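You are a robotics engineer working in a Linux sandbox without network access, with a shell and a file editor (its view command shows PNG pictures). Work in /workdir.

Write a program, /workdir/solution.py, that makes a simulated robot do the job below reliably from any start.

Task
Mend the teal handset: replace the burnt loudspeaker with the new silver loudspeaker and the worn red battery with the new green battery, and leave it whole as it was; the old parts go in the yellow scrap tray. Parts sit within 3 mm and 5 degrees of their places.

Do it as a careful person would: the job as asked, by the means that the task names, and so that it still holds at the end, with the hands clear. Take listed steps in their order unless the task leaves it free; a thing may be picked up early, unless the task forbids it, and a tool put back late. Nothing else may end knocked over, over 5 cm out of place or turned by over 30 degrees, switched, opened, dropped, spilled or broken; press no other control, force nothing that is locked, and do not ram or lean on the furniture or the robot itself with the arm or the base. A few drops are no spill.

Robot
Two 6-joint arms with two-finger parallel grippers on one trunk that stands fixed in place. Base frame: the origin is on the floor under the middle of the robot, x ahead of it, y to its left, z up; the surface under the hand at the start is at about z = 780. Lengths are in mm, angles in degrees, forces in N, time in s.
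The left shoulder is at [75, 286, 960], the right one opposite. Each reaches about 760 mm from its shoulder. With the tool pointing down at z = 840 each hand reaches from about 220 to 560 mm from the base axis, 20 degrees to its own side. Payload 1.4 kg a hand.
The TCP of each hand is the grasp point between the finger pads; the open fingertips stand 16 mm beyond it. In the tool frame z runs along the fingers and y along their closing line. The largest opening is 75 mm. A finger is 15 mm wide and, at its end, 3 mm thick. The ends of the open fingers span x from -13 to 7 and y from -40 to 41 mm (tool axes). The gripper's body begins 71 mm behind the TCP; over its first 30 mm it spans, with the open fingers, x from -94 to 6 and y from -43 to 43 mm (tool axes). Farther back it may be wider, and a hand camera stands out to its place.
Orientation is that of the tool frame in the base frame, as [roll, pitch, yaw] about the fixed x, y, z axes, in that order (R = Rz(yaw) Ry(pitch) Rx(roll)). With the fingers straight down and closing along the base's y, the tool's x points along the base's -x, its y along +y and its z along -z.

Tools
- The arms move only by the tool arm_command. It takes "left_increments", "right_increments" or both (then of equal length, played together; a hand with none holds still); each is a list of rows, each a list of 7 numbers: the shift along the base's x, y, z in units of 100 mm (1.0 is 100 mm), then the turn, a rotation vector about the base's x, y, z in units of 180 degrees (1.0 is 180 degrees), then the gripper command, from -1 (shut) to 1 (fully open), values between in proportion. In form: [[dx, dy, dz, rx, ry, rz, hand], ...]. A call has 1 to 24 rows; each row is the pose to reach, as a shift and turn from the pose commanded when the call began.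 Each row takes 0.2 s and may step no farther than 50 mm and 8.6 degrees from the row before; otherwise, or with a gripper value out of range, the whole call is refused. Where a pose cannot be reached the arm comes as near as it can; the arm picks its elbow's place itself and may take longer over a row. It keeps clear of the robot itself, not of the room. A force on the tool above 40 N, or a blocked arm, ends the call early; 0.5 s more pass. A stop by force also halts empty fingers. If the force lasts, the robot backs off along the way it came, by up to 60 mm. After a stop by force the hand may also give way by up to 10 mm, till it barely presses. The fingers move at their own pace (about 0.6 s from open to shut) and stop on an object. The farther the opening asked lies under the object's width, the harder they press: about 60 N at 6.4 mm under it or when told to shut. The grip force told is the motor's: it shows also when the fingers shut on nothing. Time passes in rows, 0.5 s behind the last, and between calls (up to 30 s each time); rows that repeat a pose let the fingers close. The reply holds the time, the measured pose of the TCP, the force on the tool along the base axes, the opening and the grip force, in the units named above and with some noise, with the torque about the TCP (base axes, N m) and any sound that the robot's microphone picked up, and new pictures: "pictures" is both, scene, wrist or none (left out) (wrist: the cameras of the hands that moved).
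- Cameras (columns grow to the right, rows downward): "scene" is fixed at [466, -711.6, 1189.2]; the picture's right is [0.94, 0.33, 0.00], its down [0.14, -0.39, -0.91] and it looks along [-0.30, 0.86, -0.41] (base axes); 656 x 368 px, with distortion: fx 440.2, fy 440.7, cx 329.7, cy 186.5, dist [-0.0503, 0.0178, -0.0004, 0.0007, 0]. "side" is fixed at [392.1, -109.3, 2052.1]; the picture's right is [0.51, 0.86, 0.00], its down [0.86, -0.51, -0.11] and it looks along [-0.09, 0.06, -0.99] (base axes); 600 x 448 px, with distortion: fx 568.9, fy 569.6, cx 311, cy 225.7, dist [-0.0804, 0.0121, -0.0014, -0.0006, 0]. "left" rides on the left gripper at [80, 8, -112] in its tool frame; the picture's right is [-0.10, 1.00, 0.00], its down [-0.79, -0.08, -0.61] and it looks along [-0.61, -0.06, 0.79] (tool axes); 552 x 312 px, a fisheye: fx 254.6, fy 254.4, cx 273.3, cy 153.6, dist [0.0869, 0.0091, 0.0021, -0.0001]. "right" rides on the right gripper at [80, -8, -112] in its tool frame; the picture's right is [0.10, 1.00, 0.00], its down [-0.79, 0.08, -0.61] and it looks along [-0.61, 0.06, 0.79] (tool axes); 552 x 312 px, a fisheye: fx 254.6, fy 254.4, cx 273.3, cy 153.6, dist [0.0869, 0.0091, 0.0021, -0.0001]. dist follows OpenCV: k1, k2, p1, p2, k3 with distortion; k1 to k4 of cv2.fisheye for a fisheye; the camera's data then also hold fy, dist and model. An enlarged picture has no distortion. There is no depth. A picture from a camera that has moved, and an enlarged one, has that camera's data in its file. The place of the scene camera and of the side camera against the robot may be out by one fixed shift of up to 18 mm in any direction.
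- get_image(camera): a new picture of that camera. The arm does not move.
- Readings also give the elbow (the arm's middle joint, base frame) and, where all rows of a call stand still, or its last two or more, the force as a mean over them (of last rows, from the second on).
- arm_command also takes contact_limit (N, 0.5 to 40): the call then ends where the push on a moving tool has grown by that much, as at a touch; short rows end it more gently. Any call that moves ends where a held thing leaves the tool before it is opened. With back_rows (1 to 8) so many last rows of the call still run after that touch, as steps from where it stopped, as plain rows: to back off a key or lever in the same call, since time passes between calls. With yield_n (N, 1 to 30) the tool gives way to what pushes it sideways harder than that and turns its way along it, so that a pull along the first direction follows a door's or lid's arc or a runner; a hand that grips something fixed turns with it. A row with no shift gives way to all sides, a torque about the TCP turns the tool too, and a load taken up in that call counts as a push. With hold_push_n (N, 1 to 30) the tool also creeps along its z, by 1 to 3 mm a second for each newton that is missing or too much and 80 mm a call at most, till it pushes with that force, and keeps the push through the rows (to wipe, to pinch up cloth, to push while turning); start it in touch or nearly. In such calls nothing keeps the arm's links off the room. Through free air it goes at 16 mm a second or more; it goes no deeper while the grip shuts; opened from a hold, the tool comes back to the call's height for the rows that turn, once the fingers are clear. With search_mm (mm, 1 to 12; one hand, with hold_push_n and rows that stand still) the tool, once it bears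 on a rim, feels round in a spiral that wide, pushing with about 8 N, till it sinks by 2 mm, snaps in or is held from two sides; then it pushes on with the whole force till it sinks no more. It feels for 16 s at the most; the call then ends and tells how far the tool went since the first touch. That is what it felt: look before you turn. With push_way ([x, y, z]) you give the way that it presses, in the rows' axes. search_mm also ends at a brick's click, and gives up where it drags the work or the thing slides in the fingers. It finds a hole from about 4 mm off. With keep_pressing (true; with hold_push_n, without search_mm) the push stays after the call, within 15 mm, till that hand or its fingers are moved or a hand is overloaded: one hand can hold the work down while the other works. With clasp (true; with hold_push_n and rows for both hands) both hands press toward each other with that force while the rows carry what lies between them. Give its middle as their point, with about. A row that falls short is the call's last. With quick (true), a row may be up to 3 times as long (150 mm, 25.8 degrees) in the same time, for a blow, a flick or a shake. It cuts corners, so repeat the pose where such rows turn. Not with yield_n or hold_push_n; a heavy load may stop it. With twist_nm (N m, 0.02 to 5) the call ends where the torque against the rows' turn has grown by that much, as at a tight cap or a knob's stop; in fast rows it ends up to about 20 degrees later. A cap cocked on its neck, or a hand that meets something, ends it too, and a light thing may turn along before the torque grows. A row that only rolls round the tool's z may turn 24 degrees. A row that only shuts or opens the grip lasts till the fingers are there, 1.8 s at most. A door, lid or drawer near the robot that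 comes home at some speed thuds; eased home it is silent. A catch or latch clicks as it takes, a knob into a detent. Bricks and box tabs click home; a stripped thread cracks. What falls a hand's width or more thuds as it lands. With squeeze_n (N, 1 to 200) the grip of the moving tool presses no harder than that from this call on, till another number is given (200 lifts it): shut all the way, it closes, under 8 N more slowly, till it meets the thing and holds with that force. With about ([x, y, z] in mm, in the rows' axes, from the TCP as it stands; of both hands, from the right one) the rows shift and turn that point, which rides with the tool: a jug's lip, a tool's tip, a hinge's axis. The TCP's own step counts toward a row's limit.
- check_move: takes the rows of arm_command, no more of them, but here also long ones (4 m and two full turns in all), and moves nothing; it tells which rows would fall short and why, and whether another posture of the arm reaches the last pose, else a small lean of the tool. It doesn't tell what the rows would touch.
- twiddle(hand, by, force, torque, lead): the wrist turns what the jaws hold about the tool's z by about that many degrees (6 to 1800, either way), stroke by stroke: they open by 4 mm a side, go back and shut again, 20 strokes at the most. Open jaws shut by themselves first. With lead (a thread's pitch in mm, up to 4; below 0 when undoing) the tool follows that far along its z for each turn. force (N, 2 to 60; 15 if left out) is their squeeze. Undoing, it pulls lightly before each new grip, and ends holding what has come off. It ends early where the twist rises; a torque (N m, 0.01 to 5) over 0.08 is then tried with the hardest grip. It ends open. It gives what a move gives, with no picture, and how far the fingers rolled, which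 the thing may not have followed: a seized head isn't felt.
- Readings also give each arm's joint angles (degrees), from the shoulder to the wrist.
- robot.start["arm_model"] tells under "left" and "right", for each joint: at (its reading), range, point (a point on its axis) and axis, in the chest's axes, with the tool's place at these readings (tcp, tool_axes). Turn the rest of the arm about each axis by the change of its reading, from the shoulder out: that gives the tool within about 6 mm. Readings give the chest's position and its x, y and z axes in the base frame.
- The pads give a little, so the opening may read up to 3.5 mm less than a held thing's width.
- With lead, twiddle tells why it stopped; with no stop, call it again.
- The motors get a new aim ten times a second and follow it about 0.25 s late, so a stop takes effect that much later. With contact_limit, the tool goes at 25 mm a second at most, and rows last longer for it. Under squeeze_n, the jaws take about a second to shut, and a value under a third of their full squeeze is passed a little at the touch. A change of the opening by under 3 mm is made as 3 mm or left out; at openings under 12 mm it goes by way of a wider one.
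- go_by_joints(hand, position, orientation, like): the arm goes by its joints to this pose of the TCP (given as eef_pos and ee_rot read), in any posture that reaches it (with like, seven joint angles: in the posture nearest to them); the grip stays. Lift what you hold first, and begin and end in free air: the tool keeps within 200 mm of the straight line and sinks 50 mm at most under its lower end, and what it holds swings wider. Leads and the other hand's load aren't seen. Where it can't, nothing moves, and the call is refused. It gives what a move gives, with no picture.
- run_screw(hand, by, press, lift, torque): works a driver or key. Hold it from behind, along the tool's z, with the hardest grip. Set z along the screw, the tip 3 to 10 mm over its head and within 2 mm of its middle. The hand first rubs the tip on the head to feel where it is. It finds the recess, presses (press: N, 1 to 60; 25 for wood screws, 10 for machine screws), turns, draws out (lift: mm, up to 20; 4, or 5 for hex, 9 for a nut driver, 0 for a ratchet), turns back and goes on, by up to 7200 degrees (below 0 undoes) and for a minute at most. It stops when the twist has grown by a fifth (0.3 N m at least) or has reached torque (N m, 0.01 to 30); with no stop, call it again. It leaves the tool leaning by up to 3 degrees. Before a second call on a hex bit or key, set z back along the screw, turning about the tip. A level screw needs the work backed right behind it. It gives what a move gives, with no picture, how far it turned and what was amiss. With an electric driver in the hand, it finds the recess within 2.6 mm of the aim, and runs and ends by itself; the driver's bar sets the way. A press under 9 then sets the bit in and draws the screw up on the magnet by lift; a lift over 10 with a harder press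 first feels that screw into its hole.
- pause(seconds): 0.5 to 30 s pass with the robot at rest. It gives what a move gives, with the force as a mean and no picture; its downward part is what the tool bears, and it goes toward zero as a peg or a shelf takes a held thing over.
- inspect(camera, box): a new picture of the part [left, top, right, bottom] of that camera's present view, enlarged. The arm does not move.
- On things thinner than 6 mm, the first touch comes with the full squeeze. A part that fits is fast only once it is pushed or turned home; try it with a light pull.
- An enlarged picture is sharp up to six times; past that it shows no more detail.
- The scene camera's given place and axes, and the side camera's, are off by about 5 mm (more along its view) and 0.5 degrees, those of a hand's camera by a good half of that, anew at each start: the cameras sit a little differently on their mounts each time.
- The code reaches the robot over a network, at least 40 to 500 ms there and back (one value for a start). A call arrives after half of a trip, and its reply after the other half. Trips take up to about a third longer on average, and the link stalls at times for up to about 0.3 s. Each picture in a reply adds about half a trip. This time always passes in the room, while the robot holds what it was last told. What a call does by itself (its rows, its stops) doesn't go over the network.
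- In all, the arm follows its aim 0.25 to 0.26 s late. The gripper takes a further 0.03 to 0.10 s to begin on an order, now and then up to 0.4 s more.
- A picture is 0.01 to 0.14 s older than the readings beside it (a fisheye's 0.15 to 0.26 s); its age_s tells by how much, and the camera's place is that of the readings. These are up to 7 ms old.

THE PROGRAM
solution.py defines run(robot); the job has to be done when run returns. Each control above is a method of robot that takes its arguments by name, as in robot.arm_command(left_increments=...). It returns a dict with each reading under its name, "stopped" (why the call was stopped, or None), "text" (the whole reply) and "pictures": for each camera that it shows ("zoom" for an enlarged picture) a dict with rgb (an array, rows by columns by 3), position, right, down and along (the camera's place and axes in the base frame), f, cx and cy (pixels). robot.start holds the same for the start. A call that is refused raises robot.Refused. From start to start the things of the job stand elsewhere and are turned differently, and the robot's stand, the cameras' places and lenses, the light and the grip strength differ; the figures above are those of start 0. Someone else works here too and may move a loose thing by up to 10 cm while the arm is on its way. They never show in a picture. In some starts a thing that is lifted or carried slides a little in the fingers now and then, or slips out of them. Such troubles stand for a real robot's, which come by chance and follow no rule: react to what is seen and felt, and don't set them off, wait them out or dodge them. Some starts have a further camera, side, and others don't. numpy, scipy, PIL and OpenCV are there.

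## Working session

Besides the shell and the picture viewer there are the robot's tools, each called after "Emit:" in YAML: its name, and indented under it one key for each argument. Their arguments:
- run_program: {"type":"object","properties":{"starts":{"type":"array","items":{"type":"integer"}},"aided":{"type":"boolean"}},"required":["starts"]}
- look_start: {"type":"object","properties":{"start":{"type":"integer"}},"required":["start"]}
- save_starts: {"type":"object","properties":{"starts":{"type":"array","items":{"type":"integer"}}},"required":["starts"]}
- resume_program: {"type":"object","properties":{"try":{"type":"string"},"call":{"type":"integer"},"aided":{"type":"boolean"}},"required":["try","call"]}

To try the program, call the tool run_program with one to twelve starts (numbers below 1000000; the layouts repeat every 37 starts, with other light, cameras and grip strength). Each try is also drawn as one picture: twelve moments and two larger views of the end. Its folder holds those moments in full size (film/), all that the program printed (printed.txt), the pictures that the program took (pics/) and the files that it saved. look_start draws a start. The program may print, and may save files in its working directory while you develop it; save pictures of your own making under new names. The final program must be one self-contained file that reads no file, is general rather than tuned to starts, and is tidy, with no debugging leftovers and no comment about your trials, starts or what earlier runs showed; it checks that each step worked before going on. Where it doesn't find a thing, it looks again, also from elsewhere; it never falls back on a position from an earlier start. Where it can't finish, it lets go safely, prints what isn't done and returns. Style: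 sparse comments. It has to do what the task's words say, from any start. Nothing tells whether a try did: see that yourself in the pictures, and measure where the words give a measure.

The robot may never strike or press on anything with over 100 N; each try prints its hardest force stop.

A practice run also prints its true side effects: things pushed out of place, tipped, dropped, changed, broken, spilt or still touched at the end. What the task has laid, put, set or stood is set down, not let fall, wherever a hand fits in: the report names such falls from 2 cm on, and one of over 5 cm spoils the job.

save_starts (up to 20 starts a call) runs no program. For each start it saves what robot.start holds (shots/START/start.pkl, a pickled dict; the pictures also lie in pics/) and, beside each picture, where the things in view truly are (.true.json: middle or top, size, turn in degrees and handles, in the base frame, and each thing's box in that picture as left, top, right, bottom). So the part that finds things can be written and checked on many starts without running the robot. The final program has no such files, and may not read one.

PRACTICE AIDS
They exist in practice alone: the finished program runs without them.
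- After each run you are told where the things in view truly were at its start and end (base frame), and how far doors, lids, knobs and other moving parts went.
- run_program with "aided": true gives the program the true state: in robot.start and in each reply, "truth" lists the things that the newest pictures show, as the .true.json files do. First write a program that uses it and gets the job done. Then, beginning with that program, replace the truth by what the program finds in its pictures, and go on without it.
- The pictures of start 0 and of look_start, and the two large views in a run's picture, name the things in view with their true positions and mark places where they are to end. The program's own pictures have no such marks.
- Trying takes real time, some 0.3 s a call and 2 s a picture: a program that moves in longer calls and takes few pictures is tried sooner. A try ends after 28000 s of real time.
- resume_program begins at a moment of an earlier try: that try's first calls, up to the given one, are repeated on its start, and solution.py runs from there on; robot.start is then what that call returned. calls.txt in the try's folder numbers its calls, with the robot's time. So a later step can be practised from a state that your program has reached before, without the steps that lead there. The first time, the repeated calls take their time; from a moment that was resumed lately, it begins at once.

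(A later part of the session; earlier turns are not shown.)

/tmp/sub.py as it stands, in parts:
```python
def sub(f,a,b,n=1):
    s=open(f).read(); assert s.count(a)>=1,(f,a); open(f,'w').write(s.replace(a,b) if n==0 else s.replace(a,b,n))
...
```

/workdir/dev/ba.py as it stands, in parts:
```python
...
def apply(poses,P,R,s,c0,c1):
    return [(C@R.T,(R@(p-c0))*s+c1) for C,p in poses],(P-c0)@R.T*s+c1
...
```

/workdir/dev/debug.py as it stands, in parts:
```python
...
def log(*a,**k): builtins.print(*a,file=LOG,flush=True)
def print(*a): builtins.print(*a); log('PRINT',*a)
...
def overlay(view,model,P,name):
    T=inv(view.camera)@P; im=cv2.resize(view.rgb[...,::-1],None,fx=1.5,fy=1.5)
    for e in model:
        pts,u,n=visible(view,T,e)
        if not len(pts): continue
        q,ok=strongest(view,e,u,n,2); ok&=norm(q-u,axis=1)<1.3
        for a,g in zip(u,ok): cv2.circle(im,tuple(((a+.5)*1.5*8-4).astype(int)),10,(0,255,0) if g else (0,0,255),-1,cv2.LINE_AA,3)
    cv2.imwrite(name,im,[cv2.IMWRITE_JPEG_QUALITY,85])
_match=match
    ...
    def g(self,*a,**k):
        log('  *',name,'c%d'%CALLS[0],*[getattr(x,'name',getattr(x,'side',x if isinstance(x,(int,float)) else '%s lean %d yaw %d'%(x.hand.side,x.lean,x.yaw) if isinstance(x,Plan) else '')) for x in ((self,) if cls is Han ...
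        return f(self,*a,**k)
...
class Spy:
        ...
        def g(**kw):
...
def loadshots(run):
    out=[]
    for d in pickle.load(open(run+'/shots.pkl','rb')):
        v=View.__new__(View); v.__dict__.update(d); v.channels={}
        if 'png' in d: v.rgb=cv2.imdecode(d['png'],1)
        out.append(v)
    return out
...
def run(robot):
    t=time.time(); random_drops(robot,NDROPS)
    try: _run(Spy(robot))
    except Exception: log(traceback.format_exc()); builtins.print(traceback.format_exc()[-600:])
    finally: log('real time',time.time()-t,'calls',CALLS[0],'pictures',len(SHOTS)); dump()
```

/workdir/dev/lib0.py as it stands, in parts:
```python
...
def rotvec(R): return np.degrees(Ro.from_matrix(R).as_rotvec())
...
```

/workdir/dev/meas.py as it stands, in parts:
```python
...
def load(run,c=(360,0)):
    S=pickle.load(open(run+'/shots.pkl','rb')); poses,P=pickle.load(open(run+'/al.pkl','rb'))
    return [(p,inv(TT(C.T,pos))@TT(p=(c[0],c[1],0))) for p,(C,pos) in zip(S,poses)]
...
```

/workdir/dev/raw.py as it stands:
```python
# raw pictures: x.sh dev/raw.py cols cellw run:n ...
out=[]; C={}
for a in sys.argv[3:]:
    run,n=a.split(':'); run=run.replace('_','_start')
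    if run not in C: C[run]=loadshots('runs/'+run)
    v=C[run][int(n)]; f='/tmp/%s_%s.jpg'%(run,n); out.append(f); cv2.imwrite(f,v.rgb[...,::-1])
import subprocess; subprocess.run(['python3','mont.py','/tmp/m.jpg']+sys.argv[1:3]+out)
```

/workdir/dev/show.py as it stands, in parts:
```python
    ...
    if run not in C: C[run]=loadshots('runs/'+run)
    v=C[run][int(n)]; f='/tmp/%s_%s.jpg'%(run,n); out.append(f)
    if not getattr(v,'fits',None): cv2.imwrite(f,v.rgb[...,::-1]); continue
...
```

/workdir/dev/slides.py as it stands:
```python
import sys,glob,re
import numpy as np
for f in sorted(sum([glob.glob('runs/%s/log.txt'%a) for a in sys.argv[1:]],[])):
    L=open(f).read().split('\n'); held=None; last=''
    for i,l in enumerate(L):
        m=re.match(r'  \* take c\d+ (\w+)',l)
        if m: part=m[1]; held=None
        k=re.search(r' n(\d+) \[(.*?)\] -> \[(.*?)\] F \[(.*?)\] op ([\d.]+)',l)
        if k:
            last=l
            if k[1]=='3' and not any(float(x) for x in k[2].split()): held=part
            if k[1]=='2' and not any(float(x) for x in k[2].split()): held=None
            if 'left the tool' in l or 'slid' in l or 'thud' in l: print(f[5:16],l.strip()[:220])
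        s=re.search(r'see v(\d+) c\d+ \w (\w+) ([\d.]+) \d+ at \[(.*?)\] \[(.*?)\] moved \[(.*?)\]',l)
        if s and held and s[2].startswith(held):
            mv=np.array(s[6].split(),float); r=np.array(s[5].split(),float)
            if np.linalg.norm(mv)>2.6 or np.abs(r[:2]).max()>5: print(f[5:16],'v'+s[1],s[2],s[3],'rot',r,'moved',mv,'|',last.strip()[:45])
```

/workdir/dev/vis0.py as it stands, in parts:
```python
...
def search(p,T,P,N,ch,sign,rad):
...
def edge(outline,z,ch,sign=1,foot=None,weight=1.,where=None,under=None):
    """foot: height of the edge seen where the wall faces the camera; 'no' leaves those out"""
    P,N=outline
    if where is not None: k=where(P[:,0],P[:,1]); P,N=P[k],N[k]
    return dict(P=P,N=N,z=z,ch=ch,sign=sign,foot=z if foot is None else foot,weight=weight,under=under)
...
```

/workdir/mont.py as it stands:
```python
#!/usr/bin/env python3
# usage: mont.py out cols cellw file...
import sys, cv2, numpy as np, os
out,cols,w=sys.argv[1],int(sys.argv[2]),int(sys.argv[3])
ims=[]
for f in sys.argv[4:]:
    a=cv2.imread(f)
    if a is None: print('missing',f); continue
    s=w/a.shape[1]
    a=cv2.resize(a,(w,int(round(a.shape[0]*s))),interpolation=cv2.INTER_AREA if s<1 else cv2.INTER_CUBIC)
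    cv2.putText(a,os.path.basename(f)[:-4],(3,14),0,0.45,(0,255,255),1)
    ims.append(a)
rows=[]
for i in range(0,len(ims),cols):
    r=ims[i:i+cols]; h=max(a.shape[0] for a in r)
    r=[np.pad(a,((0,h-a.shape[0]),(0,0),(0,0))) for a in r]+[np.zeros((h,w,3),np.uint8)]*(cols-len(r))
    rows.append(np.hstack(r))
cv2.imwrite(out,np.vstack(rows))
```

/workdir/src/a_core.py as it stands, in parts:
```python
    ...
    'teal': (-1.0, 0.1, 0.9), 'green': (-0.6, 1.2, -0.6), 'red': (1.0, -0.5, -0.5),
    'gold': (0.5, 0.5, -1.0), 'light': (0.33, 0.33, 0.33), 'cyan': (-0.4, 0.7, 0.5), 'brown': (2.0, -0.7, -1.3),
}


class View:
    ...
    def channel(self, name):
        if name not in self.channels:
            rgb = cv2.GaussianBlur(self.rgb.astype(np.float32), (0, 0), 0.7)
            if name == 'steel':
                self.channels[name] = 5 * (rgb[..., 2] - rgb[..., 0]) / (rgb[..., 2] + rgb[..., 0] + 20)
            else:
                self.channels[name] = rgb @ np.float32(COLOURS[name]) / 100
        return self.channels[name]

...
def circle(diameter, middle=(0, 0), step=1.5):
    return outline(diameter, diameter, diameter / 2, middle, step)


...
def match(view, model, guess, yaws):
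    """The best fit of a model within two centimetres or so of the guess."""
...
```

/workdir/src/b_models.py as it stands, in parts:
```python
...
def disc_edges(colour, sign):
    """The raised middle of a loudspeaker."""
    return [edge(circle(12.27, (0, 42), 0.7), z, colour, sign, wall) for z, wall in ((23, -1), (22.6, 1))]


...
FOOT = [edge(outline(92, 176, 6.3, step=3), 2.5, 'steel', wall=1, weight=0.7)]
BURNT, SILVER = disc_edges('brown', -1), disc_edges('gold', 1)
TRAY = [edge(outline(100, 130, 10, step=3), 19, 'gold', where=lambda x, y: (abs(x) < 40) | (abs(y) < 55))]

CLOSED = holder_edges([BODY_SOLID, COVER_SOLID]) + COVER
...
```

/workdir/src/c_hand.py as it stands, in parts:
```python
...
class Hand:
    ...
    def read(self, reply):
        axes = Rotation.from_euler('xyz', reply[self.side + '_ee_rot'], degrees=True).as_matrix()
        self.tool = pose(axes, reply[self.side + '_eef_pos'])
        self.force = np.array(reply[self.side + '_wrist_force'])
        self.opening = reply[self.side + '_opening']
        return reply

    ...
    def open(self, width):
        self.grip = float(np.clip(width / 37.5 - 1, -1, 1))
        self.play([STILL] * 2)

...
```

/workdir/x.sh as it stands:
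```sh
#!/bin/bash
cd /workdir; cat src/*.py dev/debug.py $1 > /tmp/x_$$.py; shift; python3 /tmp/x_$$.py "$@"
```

```bash
cd /workdir && grep -n "left the tool" runs/045_start40/log.txt | cut -c1-200; n=$(grep -n "left the tool" runs/045_start40/log.txt | head -1 | cut -d: -f1); sed -n "$((n-8)),$((n+14))p" runs/045_start40/log.txt | cut -c1-200; python3 dev/slides.py '04[0-4]_*' | cut -c1-200 | head -30
```

```text
338:        c277 l t364 n5 [ 0.1 -0.3 43.3] -> [398.6 277.   37.8] F [ 0.7  0.5 -1.8] op 9.5 q113/40  > stopped in row 2 (left hand): the held thing left the tool; the commanded pose is now the measur
      see v58 c269 l burnt_loudspeaker 1.00 56 at [401.91 278.2    5.91] [ 3.34  0.27 -1.66] moved [ 0.15 -2.01  0.24]
        c270 l t356 n2 [  0.2  -0.9 -18.9] -> [399.4 276.4  34.4] F [-0.2  0.8  0.4] op 32.1 q114/39
        c271 pause [399.3 276.4  34.4]
      see v59 c272 l burnt_loudspeaker 1.00 56 at [401.85 277.     5.59] [ 3.34  0.3  -1.66] moved [-0.03 -1.21 -0.25]
        c273 l t359 n3 [ -0.2  -0.1 -11.5] -> [398.7 277.   23.2] F [-1.2  0.9  0.6] op 32.1 q114/37
        c274 pause [398.7 277.   23.2]
      see v60 c275 l burnt_loudspeaker 1.00 56 at [401.92 276.46   5.55] [ 3.3   0.37 -1.66] moved [ 0.09 -0.54 -0.  ]
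        c276 l t363 n3 [0. 0. 0.] -> [398.9 276.8  22.9] F [-1.   0.4  0.8] op 18.6 q114/37
        c277 l t364 n5 [ 0.1 -0.3 43.3] -> [398.6 277.   37.8] F [ 0.7  0.5 -1.8] op 9.5 q113/40  > stopped in row 2 (left hand): the held thing left the tool; the commanded pose is now the measured o
PRINT Trying again: the burnt loudspeaker slipped out of the fingers.
  * let_go c277
        c278 l t366 n3 [ 0.   0.  50.7] -> [398.1 277.3  88.1] F [ 0.7  0.2 -0.4] op 0.0 q108/51
        c279 pause [398.3 277.2  88. ]
  * discard c279 burnt loudspeaker 38
  * find c279 scrap tray
        c280 l t369 n4 [   3.5 -125.9   16.2] -> [401.7 151.7 106.5] F [-0.9  0.5 -0.9] op 75.0 q94/57
        c281 pause [401.9 151.2 106.8]
        c282 pause [401.9 151.2 106.8]
      see v61 c283 l scrap_tray 0.92 118 at [404.31 135.1   12.65] [ 0.94  0.13 -1.76] moved [-0.11  0.15  0.1 ]
  * find c283 burnt loudspeaker 
        c284 l t374 n4 [ -3.3 126.7  -1.3] -> [398.6 278.7 104.3] F [ 1.6 -1.1 -1. ] op 75.0 q107/53
        c285 pause [397.5 278.6 104. ]
        c286 pause [397.5 278.6 104. ]
041_start9/ v72 silver_loudspeaker 1.00 rot [ 8.82 -1.82 -3.87] moved [ 0.23 -1.17  0.43] | c197 l t201 n3 [ 0.6 -0.2 25.8] -> [361.4 144
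042_start1/ v106 silver_loudspeaker 1.00 rot [ 8.24 -1.51 -2.24] moved [ 1.36 -1.03  0.04] | c314 l t321 n3 [ 1.9 -0.2 25.9] -> [508.6 147
043_start12 v44 silver_loudspeaker 1.00 rot [-1.43 -5.09 23.64] moved [ 1.09 -0.36  0.13] | c248 r t324 n4 [ 0.4  0.4 31.9] -> [439.6 -49
044_start20 v39 burnt_loudspeaker 1.00 rot [ 1.26  2.1  -0.65] moved [2.09 0.32 3.3 ] | c208 l t270 n3 [ 1.  -0.4 25.7] -> [467.   49
044_start39 v54 silver_loudspeaker 0.95 rot [-2.31  1.96 -0.9 ] moved [-0.35 -2.    1.97] | c307 l t345 n5 [ 0.2  0.3 45.6] -> [340.9 -72
```

```bash
cd /workdir && n=$(grep -n "DROP ('burnt'" runs/047_start23/log.txt | head -1 | cut -d: -f1); sed -n "$((n-2)),$((n+40))p" runs/047_start23/log.txt | grep -v pause | cut -c1-170
```

```text
      see v48 c229 l burnt_loudspeaker 1.00 56 at [475.37 136.62  48.87] [ 1.12 -0.12 -1.11] moved [0.33 0.75 1.14]
  * carry_over c229 left scrap tray 
DROP ('burnt', 'out') 0.27
        c232 l t290 n10 [ -0.8 198.3  -0.5] -> [459.4 184.2  66.1] F [-0.5 -0.1 -0.8] op 0.0 q88/52
PRINT Trouble: the burnt loudspeaker slipped out of the fingers.
  * let_go c232
        c233 l t291 n1 [ 0.   0.  22.3] -> [459.6 184.8  86.9] F [ 2.7 -1.7 -0.3] op 0.0 q85/56
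  * discard c234 burnt loudspeaker 38
  * find c234 scrap tray
        c235 l t294 n4 [ -0.7 122.9  16.4] -> [458.9 307.6 103.5] F [-0.3  0.5 -1.3] op 74.8 q92/57
      see v49 c237 l scrap_tray 0.88 112 at [473.64 295.76  18.56] [ 0.42 -1.43 -1.24] moved [-0.   -0.82 -0.4 ]
  * find c237 burnt loudspeaker 
        c238 l t298 n4 [   0.3 -122.5   -0.3] -> [460.7 184.3 105.5] F [-4.   1.   0.1] op 74.8 q82/60
      see v50 c240 l burnt_loudspeaker 0.14 8 at [480.33 207.25  74.73] [-0.64 -0.01 -1.19] moved [ 5.05 18.41 68.93]
      see v52 c242 l burnt_loudspeaker 0.20 11 at [317.17 201.72  16.36] [-0.02  0.05 -1.19] moved [-4.25  5.37 10.56]
        c245 l t303 n5 [-120.6 -114.6   -0.7] -> [338.8  70.5 104.4] F [ 2.8 -1.8 -0.5] op 74.8 q96/55
      see v53 c247 l burnt_loudspeaker 0.32 18 at [347.88  97.94  23.49] [-0.06 -0.44 -1.19] moved [-7.5  23.74 17.69]
      see v55 c249 l burnt_loudspeaker 0.34 19 at [349.37 102.25  37.19] [-0.01  0.04 -1.19] moved [-5.58 -3.84 31.39]
        c250 l t307 n6 [139.7 156.8  -0.4] -> [478.3 231.6 104. ] F [-4.4  0.6 -0.6] op 74.8 q81/61
        c252 l t309 n1 [ 0.1 -1.6 -0.4] -> [477.8 229.1 104.3] F [-1.8  1.1  0. ] op 74.8 q81/61
      see v56 c254 l burnt_loudspeaker 0.21 12 at [492.67 221.74  21.48] [ 0.01 -0.12 -1.2 ] moved [-1.42 -9.16 15.68]
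      see v58 c256 l burnt_loudspeaker 0.23 13 at [495.97 244.55 -20.85] [-0.03 -0.02 -1.19] moved [-10.05   2.82 -26.65]
      see v59 c257 l burnt_loudspeaker 0.41 23 at [470.79 269.4   28.14] [-0.33 -0.17 -1.2 ] moved [ -3.41 -11.41  22.34]
      see v60 c258 l burnt_loudspeaker 0.23 13 at [488.85 203.37 -21.5 ] [ 0.23 -0.37 -1.19] moved [ -3.43 -10.35 -27.3 ]
        c259 l t315 n7 [89.7 -1.6  2.5] -> [568.5 224.3 105. ] F [ 7.1 -1.3 -0.4] op 74.8 q65/49
      see v61 c262 l burnt_loudspeaker 0.11 6 at [598.05 228.74  17.72] [-0.04  0.03 -1.19] moved [ 9.11 17.03 11.92]
      see v63 c264 l burnt_loudspeaker 0.18 10 at [766.44 351.95   1.16] [ 0.09  0.11 -1.19] moved [30.49  6.25 -4.64]
        c265 l t321 n4 [ -3.5 112.1   0.6] -> [566.2 337.6 106.6] F [4.  1.  0.7] op 74.8 q61/55
      see v64 c267 l burnt_loudspeaker 0.00 0 at [586.24 329.74   1.91] [ 0.    0.   -1.19] moved [ 2.17  5.13 -3.89]
      see v66 c269 l burnt_loudspeaker 0.43 24 at [463.83 278.03  21.55] [-0.68 -0.13 -1.2 ] moved [ -2.1  -15.05  15.75]
      see v67 c270 l burnt_loudspeaker 0.41 23 at [463.96 278.47  22.05] [-0.58 -0.04 -1.19] moved [-3.79 -1.32 16.25]
      see v68 c271 l burnt_loudspeaker 0.14 8 at [743.87 362.55  15.3 ] [ 0.21 -0.08 -1.19] moved [  2.01 -17.83   9.5 ]
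        c272 l t326 n7 [-105.9  -48.5   -2.7] -> [459.3 287.7 102.8] F [-2.6  0.  -0.9] op 74.8 q90/58
```

```bash
cd /workdir && ./x.sh dev/raw.py 3 420 047_23:48 047_23:50 047_23:51 047_23:56 045_40:60 045_40:62; grep -n "see v6[2-9]" runs/045_start40/log.txt | cut -c1-160
```

```text
353:      see v62 c287 l burnt_loudspeaker 1.00 56 at [406.24 280.29   5.07] [ 2.45  0.22 -1.64] moved [ 4.57  3.54 -0.73]
358:      see v63 c290 l burnt_loudspeaker 1.00 56 at [406.14 282.37   5.3 ] [ 3.28  0.27 -1.64] moved [-0.16  2.09  0.14]
361:      see v64 c293 l burnt_loudspeaker 0.00 0 at [410.5  278.48   7.52] [ 3.28  0.27 -1.64] moved [ 4.45 -3.63  2.46]
370:      see v65 c298 l scrap_tray 0.93 119 at [404.18 134.7   12.73] [ 0.99  0.12 -1.77] moved [-0.12 -0.39  0.09]
374:      see v66 c301 l burnt_loudspeaker 0.00 0 at [411.13 283.68   3.81] [ 3.28  0.27 -1.64] moved [ 4.95  1.37 -1.54]
375:      see v68 c303 l burnt_loudspeaker 0.12 7 at [507.47 312.97  15.85] [-0.06 -0.04 -1.64] moved [-29.46   8.17  12.91]
376:      see v69 c304 l burnt_loudspeaker 0.29 16 at [282.4  281.57  16.44] [-0.08  0.1  -1.63] moved [25.93 -2.1  13.5 ]
```

View /tmp/m.jpg

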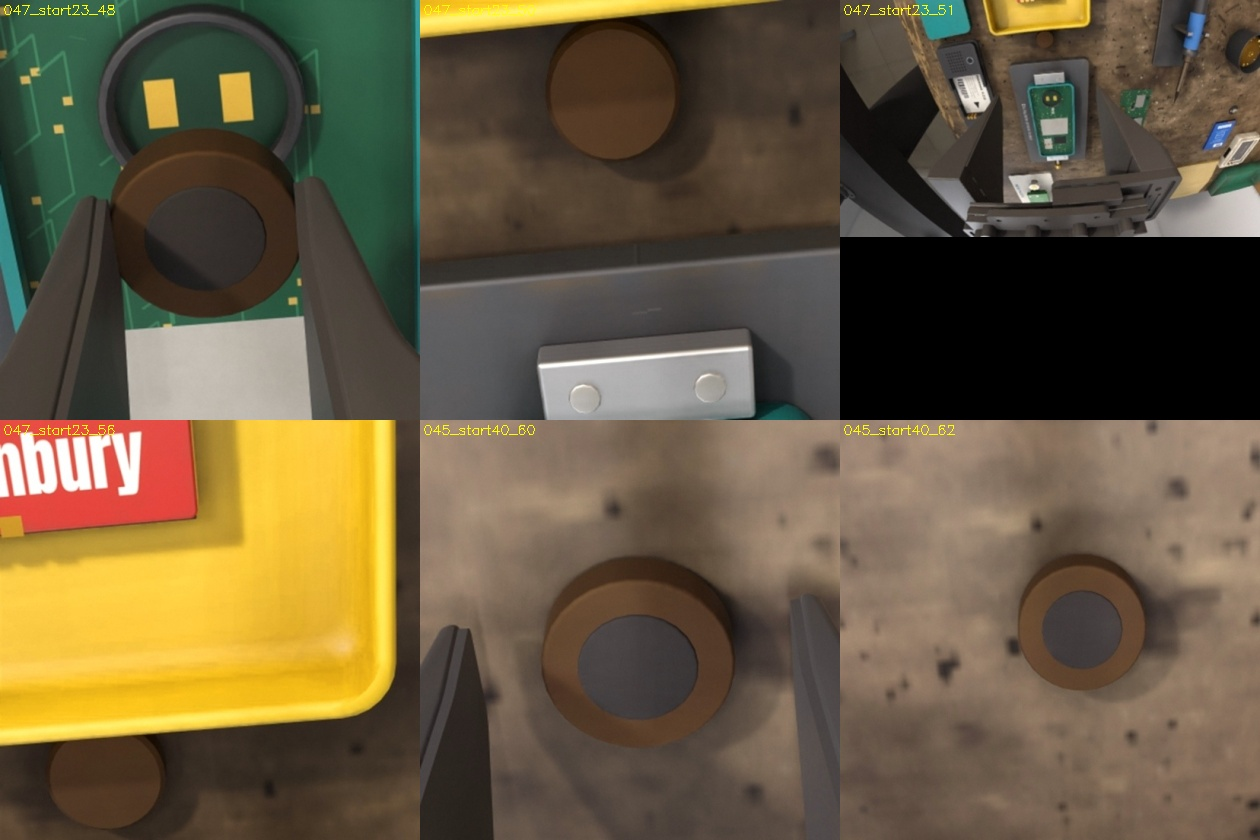

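```bash
cd /workdir && cat > dev/depth.py <<'EOF'
# speaker grips: measured tip height, opening, outcome
import glob,re
for f in sorted(sum([glob.glob('runs/%s/log.txt'%a) for a in sys.argv[1:]],[])):
    L=open(f).read().split('\n'); run=f.split('/')[1]
    try: S=pickle.load(open('runs/%s/shots.pkl'%run,'rb'))
    except Exception: continue
    out=[]; part=None; lastv=None; tips={}
    for i,l in enumerate(L):
        m=re.match(r'  \* take c\d+ (\w+) .*?(left|right) lean (\d+)',l)
        if m: part=m if m[1] in('burnt','silver') else None
        s=re.search(r'see v(\d+) c\d+ \w (\w+)',l)
        if s: lastv=int(s[1]); what=s[2]
        k=re.search(r' n(\d+) \[(.*?)\] -> \[(.*?)\] F \[(.*?)\] op ([\d.]+)',l)
        if k and part and k[1]=='3' and not any(float(x) for x in k[2].split()):
            d=S[lastv]; P=max(d['fits'],key=lambda g:g[1][1]*g[1][2])[1][0]; t=(inv(P)@d['pose'])[:3,3]
            nxt=[x for x in L[i+1:i+8] if ' -> ' in x][0]
            out.append('%s/%s%s %s z%.1f op%s F%s%s'%(part[1][:3],part[2][0],part[3],what[:4],t[2]-5.3*np.sin(np.radians(int(part[3]))),k[5],k[4].split()[2],' SLIP' if 'left the tool' in nxt else ''))
    print(run[:11],' | '.join(out))
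EOF
./x.sh dev/depth.py '04[2-7]_*' | cut -c1-230
```

```text
042_start1 bur/l0 hand z20.3 op18.7 F1.7 | sil/r22 silv z18.5 op18.7 F0.8 | sil/l0 silv z19.9 op18.7 F0.7 | sil/l4 silv z19.8 op18.7 F-0.3
PRINT 042_start1 bur/l0 hand z20.3 op18.7 F1.7 | sil/r22 silv z18.5 op18.7 F0.8 | sil/l0 silv z19.9 op18.7 F0.7 | sil/l4 silv z19.8 op18.7 F-0.3
042_start10 bur/l0 hand z19.9 op18.9 F1.9 | sil/r0 silv z19.8 op18.9 F0.7
PRINT 042_start10 bur/l0 hand z19.9 op18.9 F1.9 | sil/r0 silv z19.8 op18.9 F0.7
042_start11 bur/l0 hand z20.0 op23.2 F0. | bur/l0 hand z20.0 op18.8 F-0.7 | sil/r0 silv z18.7 op18.8 F0.7 | sil/l0 silv z20.0 op18.8 F0.4
PRINT 042_start11 bur/l0 hand z20.0 op23.2 F0. | bur/l0 hand z20.0 op18.8 F-0.7 | sil/r0 silv z18.7 op18.8 F0.7 | sil/l0 silv z20.0 op18.8 F0.4
042_start12 
PRINT 042_start12 
042_start13 bur/r4 hand z20.6 op18.7 F2.2 | bur/l8 burn z20.6 op18.7 F1.3 | bur/l8 burn z21.1 op18.7 F-0.5 | sil/r4 silv z20.3 op18.7 F3.4
PRINT 042_start13 bur/r4 hand z20.6 op18.7 F2.2 | bur/l8 burn z20.6 op18.7 F1.3 | bur/l8 burn z21.1 op18.7 F-0.5 | sil/r4 silv z20.3 op18.7 F3.4
042_start14 bur/l0 hand z19.9 op23.2 F0.6 | bur/l0 hand z19.9 op18.6 F0.2 | sil/r0 silv z18.2 op18.6 F1.1 | sil/l0 silv z20.3 op18.6 F0.5
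PRINT 042_start14 bur/l0 hand z19.9 op23.2 F0.6 | bur/l0 hand z19.9 op18.6 F0.2 | sil/r0 silv z18.2 op18.6 F1.1 | sil/l0 silv z20.3 op18.6 F0.5
042_start15 bur/l10 hand z19.6 op18.8 F2.3 | sil/r4 silv z20.6 op18.5 F0.7
PRINT 042_start15 bur/l10 hand z19.6 op18.8 F2.3 | sil/r4 silv z20.6 op18.5 F0.7
042_start7 bur/l0 hand z20.6 op23.4 F-0.2 | bur/l0 hand z20.6 op18.7 F2.1 | sil/r0 silv z17.9 op18.7 F-0.1 | sil/l0 silv z20.6 op18.7 F1.5 | sil/l0 silv z21.1 op20.9 F5. | sil/l0 silv z21.1 op20.9 F3.2 | sil/l0 silv z21.1 op20.9 F
PRINT 042_start7 bur/l0 hand z20.6 op23.4 F-0.2 | bur/l0 hand z20.6 op18.7 F2.1 | sil/r0 silv z17.9 op18.7 F-0.1 | sil/l0 silv z20.6 op18.7 F1.5 | sil/l0 silv z21.1 op20.9 F5. | sil/l0 silv z21.1 op20.9 F3.2 | sil/l0 silv z21.1 op
043_start12 bur/l0 hand z20.1 op23.5 F0.2 | bur/l0 hand z20.1 op23.5 F-0.3 | bur/l0 hand z20.1 op18.7 F1.7 | sil/r0 silv z18.8 op18.7 F3.3 | sil/l0 silv z20.5 op18.7 F0.5
PRINT 043_start12 bur/l0 hand z20.1 op23.5 F0.2 | bur/l0 hand z20.1 op23.5 F-0.3 | bur/l0 hand z20.1 op18.7 F1.7 | sil/r0 silv z18.8 op18.7 F3.3 | sil/l0 silv z20.5 op18.7 F0.5
043_start13 bur/r4 hand z19.8 op18.7 F0.3 | bur/l8 burn z19.6 op18.7 F-0.1 | sil/r4 silv z20.1 op18.7 F0.5 | sil/r4 silv z21.1 op18.7 F0.8
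PRINT 043_start13 bur/r4 hand z19.8 op18.7 F0.3 | bur/l8 burn z19.6 op18.7 F-0.1 | sil/r4 silv z20.1 op18.7 F0.5 | sil/r4 silv z21.1 op18.7 F0.8
043_start16 bur/l0 hand z21.0 op23.2 F0.2 | bur/l0 hand z21.0 op23.2 F-0.2 | bur/l0 hand z21.0 op18.6 F1.3 | sil/r0 silv z19.6 op18.6 F0.2
PRINT 043_start16 bur/l0 hand z21.0 op23.2 F0.2 | bur/l0 hand z21.0 op23.2 F-0.2 | bur/l0 hand z21.0 op18.6 F1.3 | sil/r0 silv z19.6 op18.6 F0.2
043_start17 bur/l0 hand z20.1 op23.3 F-1.2 | bur/l0 hand z20.1 op18.7 F-0.5 | sil/r0 silv z20.3 op18.7 F2.6
PRINT 043_start17 bur/l0 hand z20.1 op23.3 F-1.2 | bur/l0 hand z20.1 op18.7 F-0.5 | sil/r0 silv z20.3 op18.7 F2.6
043_start22 bur/l8 hand z19.8 op18.7 F2.4 | sil/r0 silv z20.2 op18.7 F1.4 | sil/r0 silv z20.2 op18.7 F0.3 | sil/r0 silv z20.8 op18.7 F0.1
PRINT 043_start22 bur/l8 hand z19.8 op18.7 F2.4 | sil/r0 silv z20.2 op18.7 F1.4 | sil/r0 silv z20.2 op18.7 F0.3 | sil/r0 silv z20.8 op18.7 F0.1
043_start7 bur/l0 hand z20.7 op18.7 F2.1 | sil/r0 silv z18.5 op18.7 F1.6 | sil/l0 silv z20.5 op18.7 F2.2
PRINT 043_start7 bur/l0 hand z20.7 op18.7 F2.1 | sil/r0 silv z18.5 op18.7 F1.6 | sil/l0 silv z20.5 op18.7 F2.2
044_start18 bur/l0 hand z21.7 op18.6 F-0.3 | sil/l4 silv z20.8 op18.6 F-0.2
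PRINT 044_start18 bur/l0 hand z21.7 op18.6 F-0.3 | sil/l4 silv z20.8 op18.6 F-0.2
044_start19 bur/l0 hand z21.6 op18.6 F0.7 | sil/r0 silv z20.1 op18.9 F-0.2 | sil/l0 silv z20.3 op18.6 F0.3
PRINT 044_start19 bur/l0 hand z21.6 op18.6 F0.7 | sil/r0 silv z20.1 op18.9 F-0.2 | sil/l0 silv z20.3 op18.6 F0.3
044_start20 bur/l8 hand z21.9 op18.7 F0.2 | sil/r0 silv z18.5 op18.7 F0.2 | sil/l8 silv z20.8 op18.7 F0.6
PRINT 044_start20 bur/l8 hand z21.9 op18.7 F0.2 | sil/r0 silv z18.5 op18.7 F0.2 | sil/l8 silv z20.8 op18.7 F0.6
044_start21 bur/l0 hand z21.6 op18.7 F0.3 | sil/r0 silv z19.7 op18.9 F-0.5 | sil/l0 silv z21.1 op18.7 F2.6
PRINT 044_start21 bur/l0 hand z21.6 op18.7 F0.3 | sil/r0 silv z19.7 op18.9 F-0.5 | sil/l0 silv z21.1 op18.7 F2.6
044_start37 bur/l0 hand z22.0 op18.7 F0.7 | sil/r0 silv z21.0 op18.7 F0.8 | sil/l0 silv z21.8 op18.7 F1.7
PRINT 044_start37 bur/l0 hand z22.0 op18.7 F0.7 | sil/r0 silv z21.0 op18.7 F0.8 | sil/l0 silv z21.8 op18.7 F1.7
044_start38 bur/l0 hand z20.9 op23.5 F0.1 | bur/l0 hand z20.9 op18.7 F-0.8 | sil/r22 silv z18.5 op18.7 F2.2 | sil/l0 silv z21.9 op18.7 F0.4
PRINT 044_start38 bur/l0 hand z20.9 op23.5 F0.1 | bur/l0 hand z20.9 op18.7 F-0.8 | sil/r22 silv z18.5 op18.7 F2.2 | sil/l0 silv z21.9 op18.7 F0.4
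045_start23 bur/l0 hand z21.0 op18.7 F1.1 | sil/r0 silv z18.5 op18.7 F0.3 | sil/l0 silv z20.6 op18.7 F0.1
PRINT 045_start23 bur/l0 hand z21.0 op18.7 F1.1 | sil/r0 silv z18.5 op18.7 F0.3 | sil/l0 silv z20.6 op18.7 F0.1
045_start39 
PRINT 045_start39 
045_start40 bur/l0 hand z21.4 op18.7 F1.1 | bur/l0 burn z21.9 op18.6 F0.8 SLIP | bur/l0 burn z21.6 op18.6 F2.1 | sil/r0 silv z21.8 op18.7 F0.6
PRINT 045_start40 bur/l0 hand z21.4 op18.7 F1.1 | bur/l0 burn z21.9 op18.6 F0.8 SLIP | bur/l0 burn z21.6 op18.6 F2.1 | sil/r0 silv z21.8 op18.7 F0.6
045_start41 bur/l0 hand z20.5 op18.7 F0.
PRINT 045_start41 bur/l0 hand z20.5 op18.7 F0.
045_start42 
PRINT 045_start42 
045_start43 bur/l0 hand z20.7 op18.6 F-0.1
PRINT 045_start43 bur/l0 hand z20.7 op18.6 F-0.1
046_start44 bur/l0 hand z21.4 op18.7 F-0.2 | bur/l0 burn z21.6 op18.7 F0.3 | sil/r0 silv z18.8 op18.7 F1.1 | sil/r0 silv z18.5 op18.7 F-0.7 | sil/l0 silv z21.5 op18.7 F1.3
PRINT 046_start44 bur/l0 hand z21.4 op18.7 F-0.2 | bur/l0 burn z21.6 op18.7 F0.3 | sil/r0 silv z18.8 op18.7 F1.1 | sil/r0 silv z18.5 op18.7 F-0.7 | sil/l0 silv z21.5 op18.7 F1.3
046_start45 bur/l10 hand z21.3 op23.3 F-0.5 | bur/l10 hand z21.3 op18.7 F0. | bur/l10 burn z21.8 op18.7 F0.2 | sil/r0 silv z19.9 op18.7 F0. | sil/l10 silv z21.9 op18.7 F0.
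PRINT 046_start45 bur/l10 hand z21.3 op23.3 F-0.5 | bur/l10 hand z21.3 op18.7 F0. | bur/l10 burn z21.8 op18.7 F0.2 | sil/r0 silv z19.9 op18.7 F0. | sil/l10 silv z21.9 op18.7 F0.
046_start46 bur/l0 hand z21.4 op18.6 F2.9 | bur/l0 burn z21.5 op18.6 F1.1 | sil/l0 silv z22.0 op18.6 F1.3 | sil/l0 silv z21.0 op18.6 F1.2
PRINT 046_start46 bur/l0 hand z21.4 op18.6 F2.9 | bur/l0 burn z21.5 op18.6 F1.1 | sil/l0 silv z22.0 op18.6 F1.3 | sil/l0 silv z21.0 op18.6 F1.2
046_start47 bur/l0 hand z21.0 op23.2 F-0.1 | bur/l0 hand z21.0 op18.6 F-0.8 | bur/l0 burn z21.3 op18.6 F0.8 | sil/r0 silv z21.4 op18.6 F-0.2
PRINT 046_start47 bur/l0 hand z21.0 op23.2 F-0.1 | bur/l0 hand z21.0 op18.6 F-0.8 | bur/l0 burn z21.3 op18.6 F0.8 | sil/r0 silv z21.4 op18.6 F-0.2
047_start23 bur/l0 hand z22.0 op18.7 F-0.1 | sil/r0 silv z19.8 op18.7 F0.2 | sil/l0 silv z21.2 op18.7 F0.7
PRINT 047_start23 bur/l0 hand z22.0 op18.7 F-0.1 | sil/r0 silv z19.8 op18.7 F0.2 | sil/l0 silv z21.2 op18.7 F0.7
047_start39 bur/l0 hand z20.6 op18.6 F-0.2 | sil/r0 silv z18.9 op18.6 F0.4 | sil/r0 silv z19.1 op18.6 F-0.9 | sil/l0 silv z21.6 op18.6 F0.4
PRINT 047_start39 bur/l0 hand z20.6 op18.6 F-0.2 | sil/r0 silv z18.9 op18.6 F0.4 | sil/r0 silv z19.1 op18.6 F-0.9 | sil/l0 silv z21.6 op18.6 F0.4
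047_start40 bur/l2 hand z22.0 op18.6 F1.2 | sil/r0 silv z21.0 op18.7 F0.6
PRINT 047_start40 bur/l2 hand z22.0 op18.6 F1.2 | sil/r0 silv z21.0 op18.7 F0.6
047_start42 bur/l0 hand z22.0 op18.7 F0. | sil/r4 silv z22.1 op18.4 F0.2 SLIP
PRINT 047_start42 bur/l0 hand z22.0 op18.7 F0. | sil/r4 silv z22.1 op18.4 F0.2 SLIP
```

```bash
cd /workdir && cat > /tmp/g.py <<'EOF'
import sys,glob,re
import numpy as np
for f in sorted(sum([glob.glob('runs/%s/log.txt'%a) for a in sys.argv[1:]],[])):
    L=open(f).read().split('\n'); out=[]; tips=[]
    for i,l in enumerate(L):
        if l.startswith('  * gauge'):
            ms=[x for x in L[i:i+45] if x.startswith('    misfit')][:3]
            if len(ms)==3:
                m=re.search(r'\[(.*?)\] F \[(.*?)\]',ms[2]); v=np.array(m[1].split(),float); out.append('%s rim z%.1f F%s'%(l.split()[3][0],v[2],m[2].split()[2]))
        m=re.search(r'tips v(\d+) ([\d.]+) \[(.*?)\]',l)
        if m: tips.append((m[1],float(m[2]),m[3]))
    best={}
    for v,s,t in tips:
        if v not in best or s>best[v][0]: best[v]=(s,t)
    print(f[5:16],' | '.join(out[:2]),'  tips',' ; '.join('%.2f %s'%(s,' '.join('%.1f'%float(x) for x in t.split())) for s,t in best.values()))
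EOF
python3 /tmp/g.py '04[2-7]_*'
```

```text
042_start1/    tips 0.93 1.5 0.9 -1.0 ; 1.00 -0.8 -1.4 0.9
042_start10    tips 1.00 3.5 -0.5 2.6 ; 0.95 -1.2 -2.1 -0.5
042_start11    tips 1.00 0.2 1.9 -2.5 ; 1.00 0.9 -2.1 -4.8
042_start12    tips 0.95 0.6 -0.2 -1.1 ; 1.00 0.5 -1.6 -1.3
042_start13    tips 0.98 4.1 1.7 -4.3 ; 1.00 1.3 2.4 -7.3
042_start14    tips 1.00 1.5 -1.4 -0.8 ; 1.00 3.2 -2.3 -6.9
042_start15    tips 1.00 0.6 2.3 -0.2 ; 0.93 -4.0 0.1 2.4
042_start22    tips 1.00 1.9 -1.1 -6.7 ; 1.00 -2.1 -4.5 -1.3
042_start7/    tips 1.00 4.0 0.4 -5.2 ; 1.00 -0.6 0.4 -1.8
043_start12 l rim z1.5 F6.   tips 0.93 0.6 -0.3 -1.0 ; 1.00 0.6 -1.6 -1.4
043_start13 r rim z2.0 F5.7 | r rim z2.3 F4.6   tips 1.00 3.8 1.5 -4.2 ; 1.00 1.1 2.6 -7.5
043_start16 r rim z2.3 F7.   tips 1.00 1.2 -2.0 1.2 ; 0.98 1.6 0.2 -2.4
043_start17 r rim z2.1 F10.1   tips 1.00 5.4 -2.5 -8.6 ; 0.95 -2.9 -2.1 1.9
043_start22 r rim z1.9 F7.4 | r rim z2.5 F7.3   tips 1.00 1.8 -1.1 -6.9 ; 1.00 -2.0 -4.3 -1.3
043_start7/ l rim z1.5 F5.6   tips 1.00 4.3 0.1 -5.2 ; 1.00 -0.7 1.1 -1.5
044_start18 l rim z1.0 F7.9   tips 1.00 0.9 1.4 1.3 ; 0.98 0.8 -2.5 -0.8
044_start19 l rim z1.9 F8.2   tips 1.00 2.0 0.0 -3.5 ; 1.00 1.3 1.8 -4.4
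044_start20 l rim z1.3 F6.4   tips 1.00 -4.9 0.7 -0.0 ; 0.95 1.5 1.0 -4.1
044_start21 l rim z1.3 F3.4   tips 0.98 -2.4 1.0 0.0 ; 0.98 -0.6 0.2 -4.0
044_start23 l rim z1.7 F8.1   tips 0.98 -0.1 -2.1 2.4 ; 1.00 2.0 1.6 -0.4
044_start37 r rim z2.1 F8. | r rim z2.3 F7.   tips 1.00 3.0 -0.9 -3.4 ; 0.98 -4.4 -1.1 5.4
044_start38 l rim z2.1 F6.9   tips 1.00 2.5 -1.7 0.2 ; 1.00 1.6 -2.1 -1.2
044_start39 l rim z1.2 F4.7   tips 1.00 0.9 1.7 -3.5 ; 1.00 1.6 1.3 -1.3
045_start23 l rim z1.8 F5.   tips 0.95 0.1 -2.1 2.3 ; 1.00 1.9 1.4 -0.5
045_start39    tips 1.00 0.8 1.8 -3.3 ; 1.00 1.8 1.4 -1.6
045_start40 r rim z2.3 F6.3   tips 1.00 3.0 2.6 -3.2 ; 1.00 5.3 -1.2 0.9
045_start41    tips 1.00 -0.4 -0.8 2.9 ; 1.00 0.9 -1.7 -8.1
045_start42    tips 1.00 -1.8 0.2 3.3 ; 0.98 2.7 -1.4 -5.4
045_start43    tips 1.00 0.3 -0.3 -1.7 ; 1.00 3.9 0.4 -2.6
046_start44 l rim z0.9 F6.3   tips 1.00 -6.2 -3.3 3.8 ; 1.00 -4.8 0.3 1.9
046_start45 l rim z0.9 F4.4   tips 0.95 -0.7 0.3 0.3 ; 0.91 1.8 -0.8 -4.5
046_start46 l rim z1.6 F8.   tips 1.00 4.4 0.4 -2.2 ; 1.00 2.5 -0.4 -6.9
046_start47 r rim z2.1 F5.3   tips 0.98 2.4 -2.9 -2.4 ; 1.00 3.1 0.2 -3.9
047_start23 l rim z1.6 F8.   tips 0.98 -0.3 -2.3 2.2 ; 1.00 2.0 1.7 -0.6
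047_start39 l rim z0.9 F3.6   tips 1.00 1.0 1.8 -3.2 ; 1.00 1.6 1.7 -1.3
047_start40 r rim z2.2 F4.5   tips 1.00 2.8 2.8 -3.1 ; 1.00 5.5 -1.6 0.6
047_start42    tips 0.98 -1.6 0.1 3.2 ; 0.98 3.2 -1.3 -5.6
```

```bash
cd /workdir && cp -r src src_old2 && cat /tmp/sub.py && grep -n "see v.*burnt_loudspeaker 0\.[0-6]" runs/045_start*/log.txt | awk -F: '{print $1}' | uniq -c; for s in 23 41 43; do echo $s; grep -n "DROP\|see v.*burnt" runs/045_start$s/log.txt | cut -c1-140 | head -8; done
```

```text
def sub(f,a,b,n=1):
    s=open(f).read(); assert s.count(a)>=1,(f,a); open(f,'w').write(s.replace(a,b) if n==0 else s.replace(a,b,n))
def between(f,a,b,new):
    s=open(f).read(); i=s.index(a); j=s.index(b,i); open(f,'w').write(s[:i]+new+s[j:])
A,B,C,D=['/workdir/src/%s.py'%n for n in ('a_core','b_models','c_hand','d_job')]
G='/workdir/dev/debug.py'
      1 runs/045_start23/log.txt
      5 runs/045_start40/log.txt
    222 runs/045_start41/log.txt
    175 runs/045_start43/log.txt
23
125:DROP ('red', 'out') 0.8
227:      see v36 c186 l burnt_loudspeaker 1.00 56 at [475.12 134.82  48.12] [ 1.1  -0.44 -1.25] moved [ 0.17 -0.43  1.3 ]
229:DROP ('burnt', 'out') 0.6
243:      see v38 c197 l burnt_loudspeaker 0.36 20 at [474.72 244.27 -34.07] [-0.17 -0.28 -1.28] moved [ -0.5  -10.21 -39.87]
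244:      see v40 c199 l burnt_loudspeaker 1.00 56 at [476.01 296.79  10.61] [ 1.1  -0.48 -1.28] moved [0.91 0.68 4.81]
582:DROP ('cover', 'in') 0.32
41
188:DROP ('inner', 'out') 0.31
409:      see v118 c317 l burnt_loudspeaker 1.00 56 at [373.65  -8.85  47.87] [ 1.21 -0.55  4.93] moved [-0.57  0.06  0.13]
411:DROP ('burnt', 'out') 0.69
426:      see v120 c329 l burnt_loudspeaker 0.30 17 at [380.87  99.49 -16.23] [0.44 0.16 5.04] moved [  7.72 -25.   -22.03]
427:      see v122 c331 l burnt_loudspeaker 0.38 21 at [364.74 136.15 -10.57] [0.69 0.15 5.04] moved [ -1.94  -7.57 -16.37]
428:      see v123 c332 l burnt_loudspeaker 0.38 21 at [364.75 136.   -10.88] [0.89 0.28 5.04] moved [  2.63 -19.95 -16.68]
429:      see v124 c333 l burnt_loudspeaker 0.36 20 at [374.18 135.89 -13.75] [-0.45 -0.31  5.04] moved [  4.71   7.13 -19.55]
432:      see v125 c338 l burnt_loudspeaker 0.34 19 at [248.54 -14.81  64.57] [-0.43 -0.09  5.04] moved [12.81 15.28 58.77]
43
146:DROP ('red', 'out') 0.96
221:DROP ('inner', 'out') 0.19
286:      see v40 c238 l burnt_loudspeaker 1.00 56 at [407.61  36.98  47.55] [ 1.06  0.33 -3.7 ] moved [-0.04  0.31  0.39]
288:DROP ('burnt', 'out') 0.84
303:      see v42 c250 l burnt_loudspeaker 0.41 23 at [405.54 230.1   77.1 ] [-0.64  0.17 -3.36] moved [ 3.91 32.66 71.3 ]
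304:      see v44 c252 l burnt_loudspeaker 0.29 16 at [389.39 191.53  18.51] [-0.27  0.14 -3.36] moved [ 5.32  1.65 12.71]
305:      see v45 c253 l burnt_loudspeaker 0.34 19 at [405.61 228.08  71.64] [-0.43 -0.09 -3.36] moved [ 7.99 18.65 65.84]
308:      see v46 c258 l burnt_loudspeaker 0.21 12 at [363.   142.89  33.39] [ 0.03 -0.1  -3.36] moved [14.78 15.33 27.59]
```

```bash
cd /workdir && cat > /tmp/e.py <<'EOF'
exec(open('/tmp/sub.py').read())
sub(A,"""'brown': (2.0, -0.7, -1.3),
}
""","""'brown': (2.0, -0.7, -1.3),
}
RATIOS = {'steel': (2, 0), 'rust': (0, 1)}
""")
sub(A,"""            if name == 'steel':
                self.channels[name] = 5 * (rgb[..., 2] - rgb[..., 0]) / (rgb[..., 2] + rgb[..., 0] + 20)
""","""            if name in RATIOS:
                a, b = (rgb[..., k] for k in RATIOS[name])
                self.channels[name] = 5 * (a - b) / (a + b + 20)
""")
sub(B,"""BURNT, SILVER = disc_edges('brown', -1), disc_edges('gold', 1)
""","""BURNT, SILVER = disc_edges('brown', -1), disc_edges('gold', 1)
UPTURNED = [edge(circle(20, (0, 42), 1.1), z, 'rust', wall=wall) for z, wall in ((18.2, 1), (22.8, -1))]
""")
EOF
python3 /tmp/e.py; cat > dev/up.py <<'EOF'
out=[]
for a in sys.argv[1:]:
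    run,n=a.split(':'); S=loadshots('runs/'+run.replace('_','_start')); v=S[int(n)]
    g=v.fits[0][0]; r=_match(v,UPTURNED,g,(0,)); b=_match(v,BURNT,g,(0,))
    log(a,'up %.2f %d'%(r.share,r.count),apply(r.pose,(0,42,23))-[0,0,780],rotvec(r.pose),'| disc %.2f'%b.share,apply(b.pose,(0,42,23))-[0,0,780])
    f='/tmp/%s_%s.jpg'%(run,n); overlay(v,UPTURNED,r.pose,f); out.append(f)
import subprocess; subprocess.run(['python3','mont.py','/tmp/m.jpg','3','420']+out)
EOF
./x.sh dev/up.py 047_23:50 047_23:56 045_41:120 045_43:42 045_40:60 045_40:62
```

```text
047_23:50 up 0.82 46 [475.35 209.03   2.21] [-0.42 -0.83 -1.19] | disc 0.11 [479.31 182.54  10.06]
047_23:56 up 0.61 34 [474.91 209.27   0.27] [-2.07 -2.28 -1.18] | disc 0.23 [495.92 240.12 -34.68]
045_41:120 up 0.27 15 [373.73 124.4    5.35] [ 0.04 -0.22  5.04] | disc 0.27 [380.8  100.79 -14.02]
045_43:42 up 0.95 53 [396.73 209.82   5.35] [ 0.62  1.09 -3.36] | disc 0.39 [405.53 230.29  77.75]
045_40:60 up 0.91 51 [401.78 275.76   3.95] [ 2.1   0.16 -1.67] | disc 1.00 [401.92 276.45   5.76]
045_40:62 up 0.96 54 [406.16 279.76   3.17] [ 1.28 -0.34 -1.64] | disc 1.00 [406.24 280.31   5.37]
```

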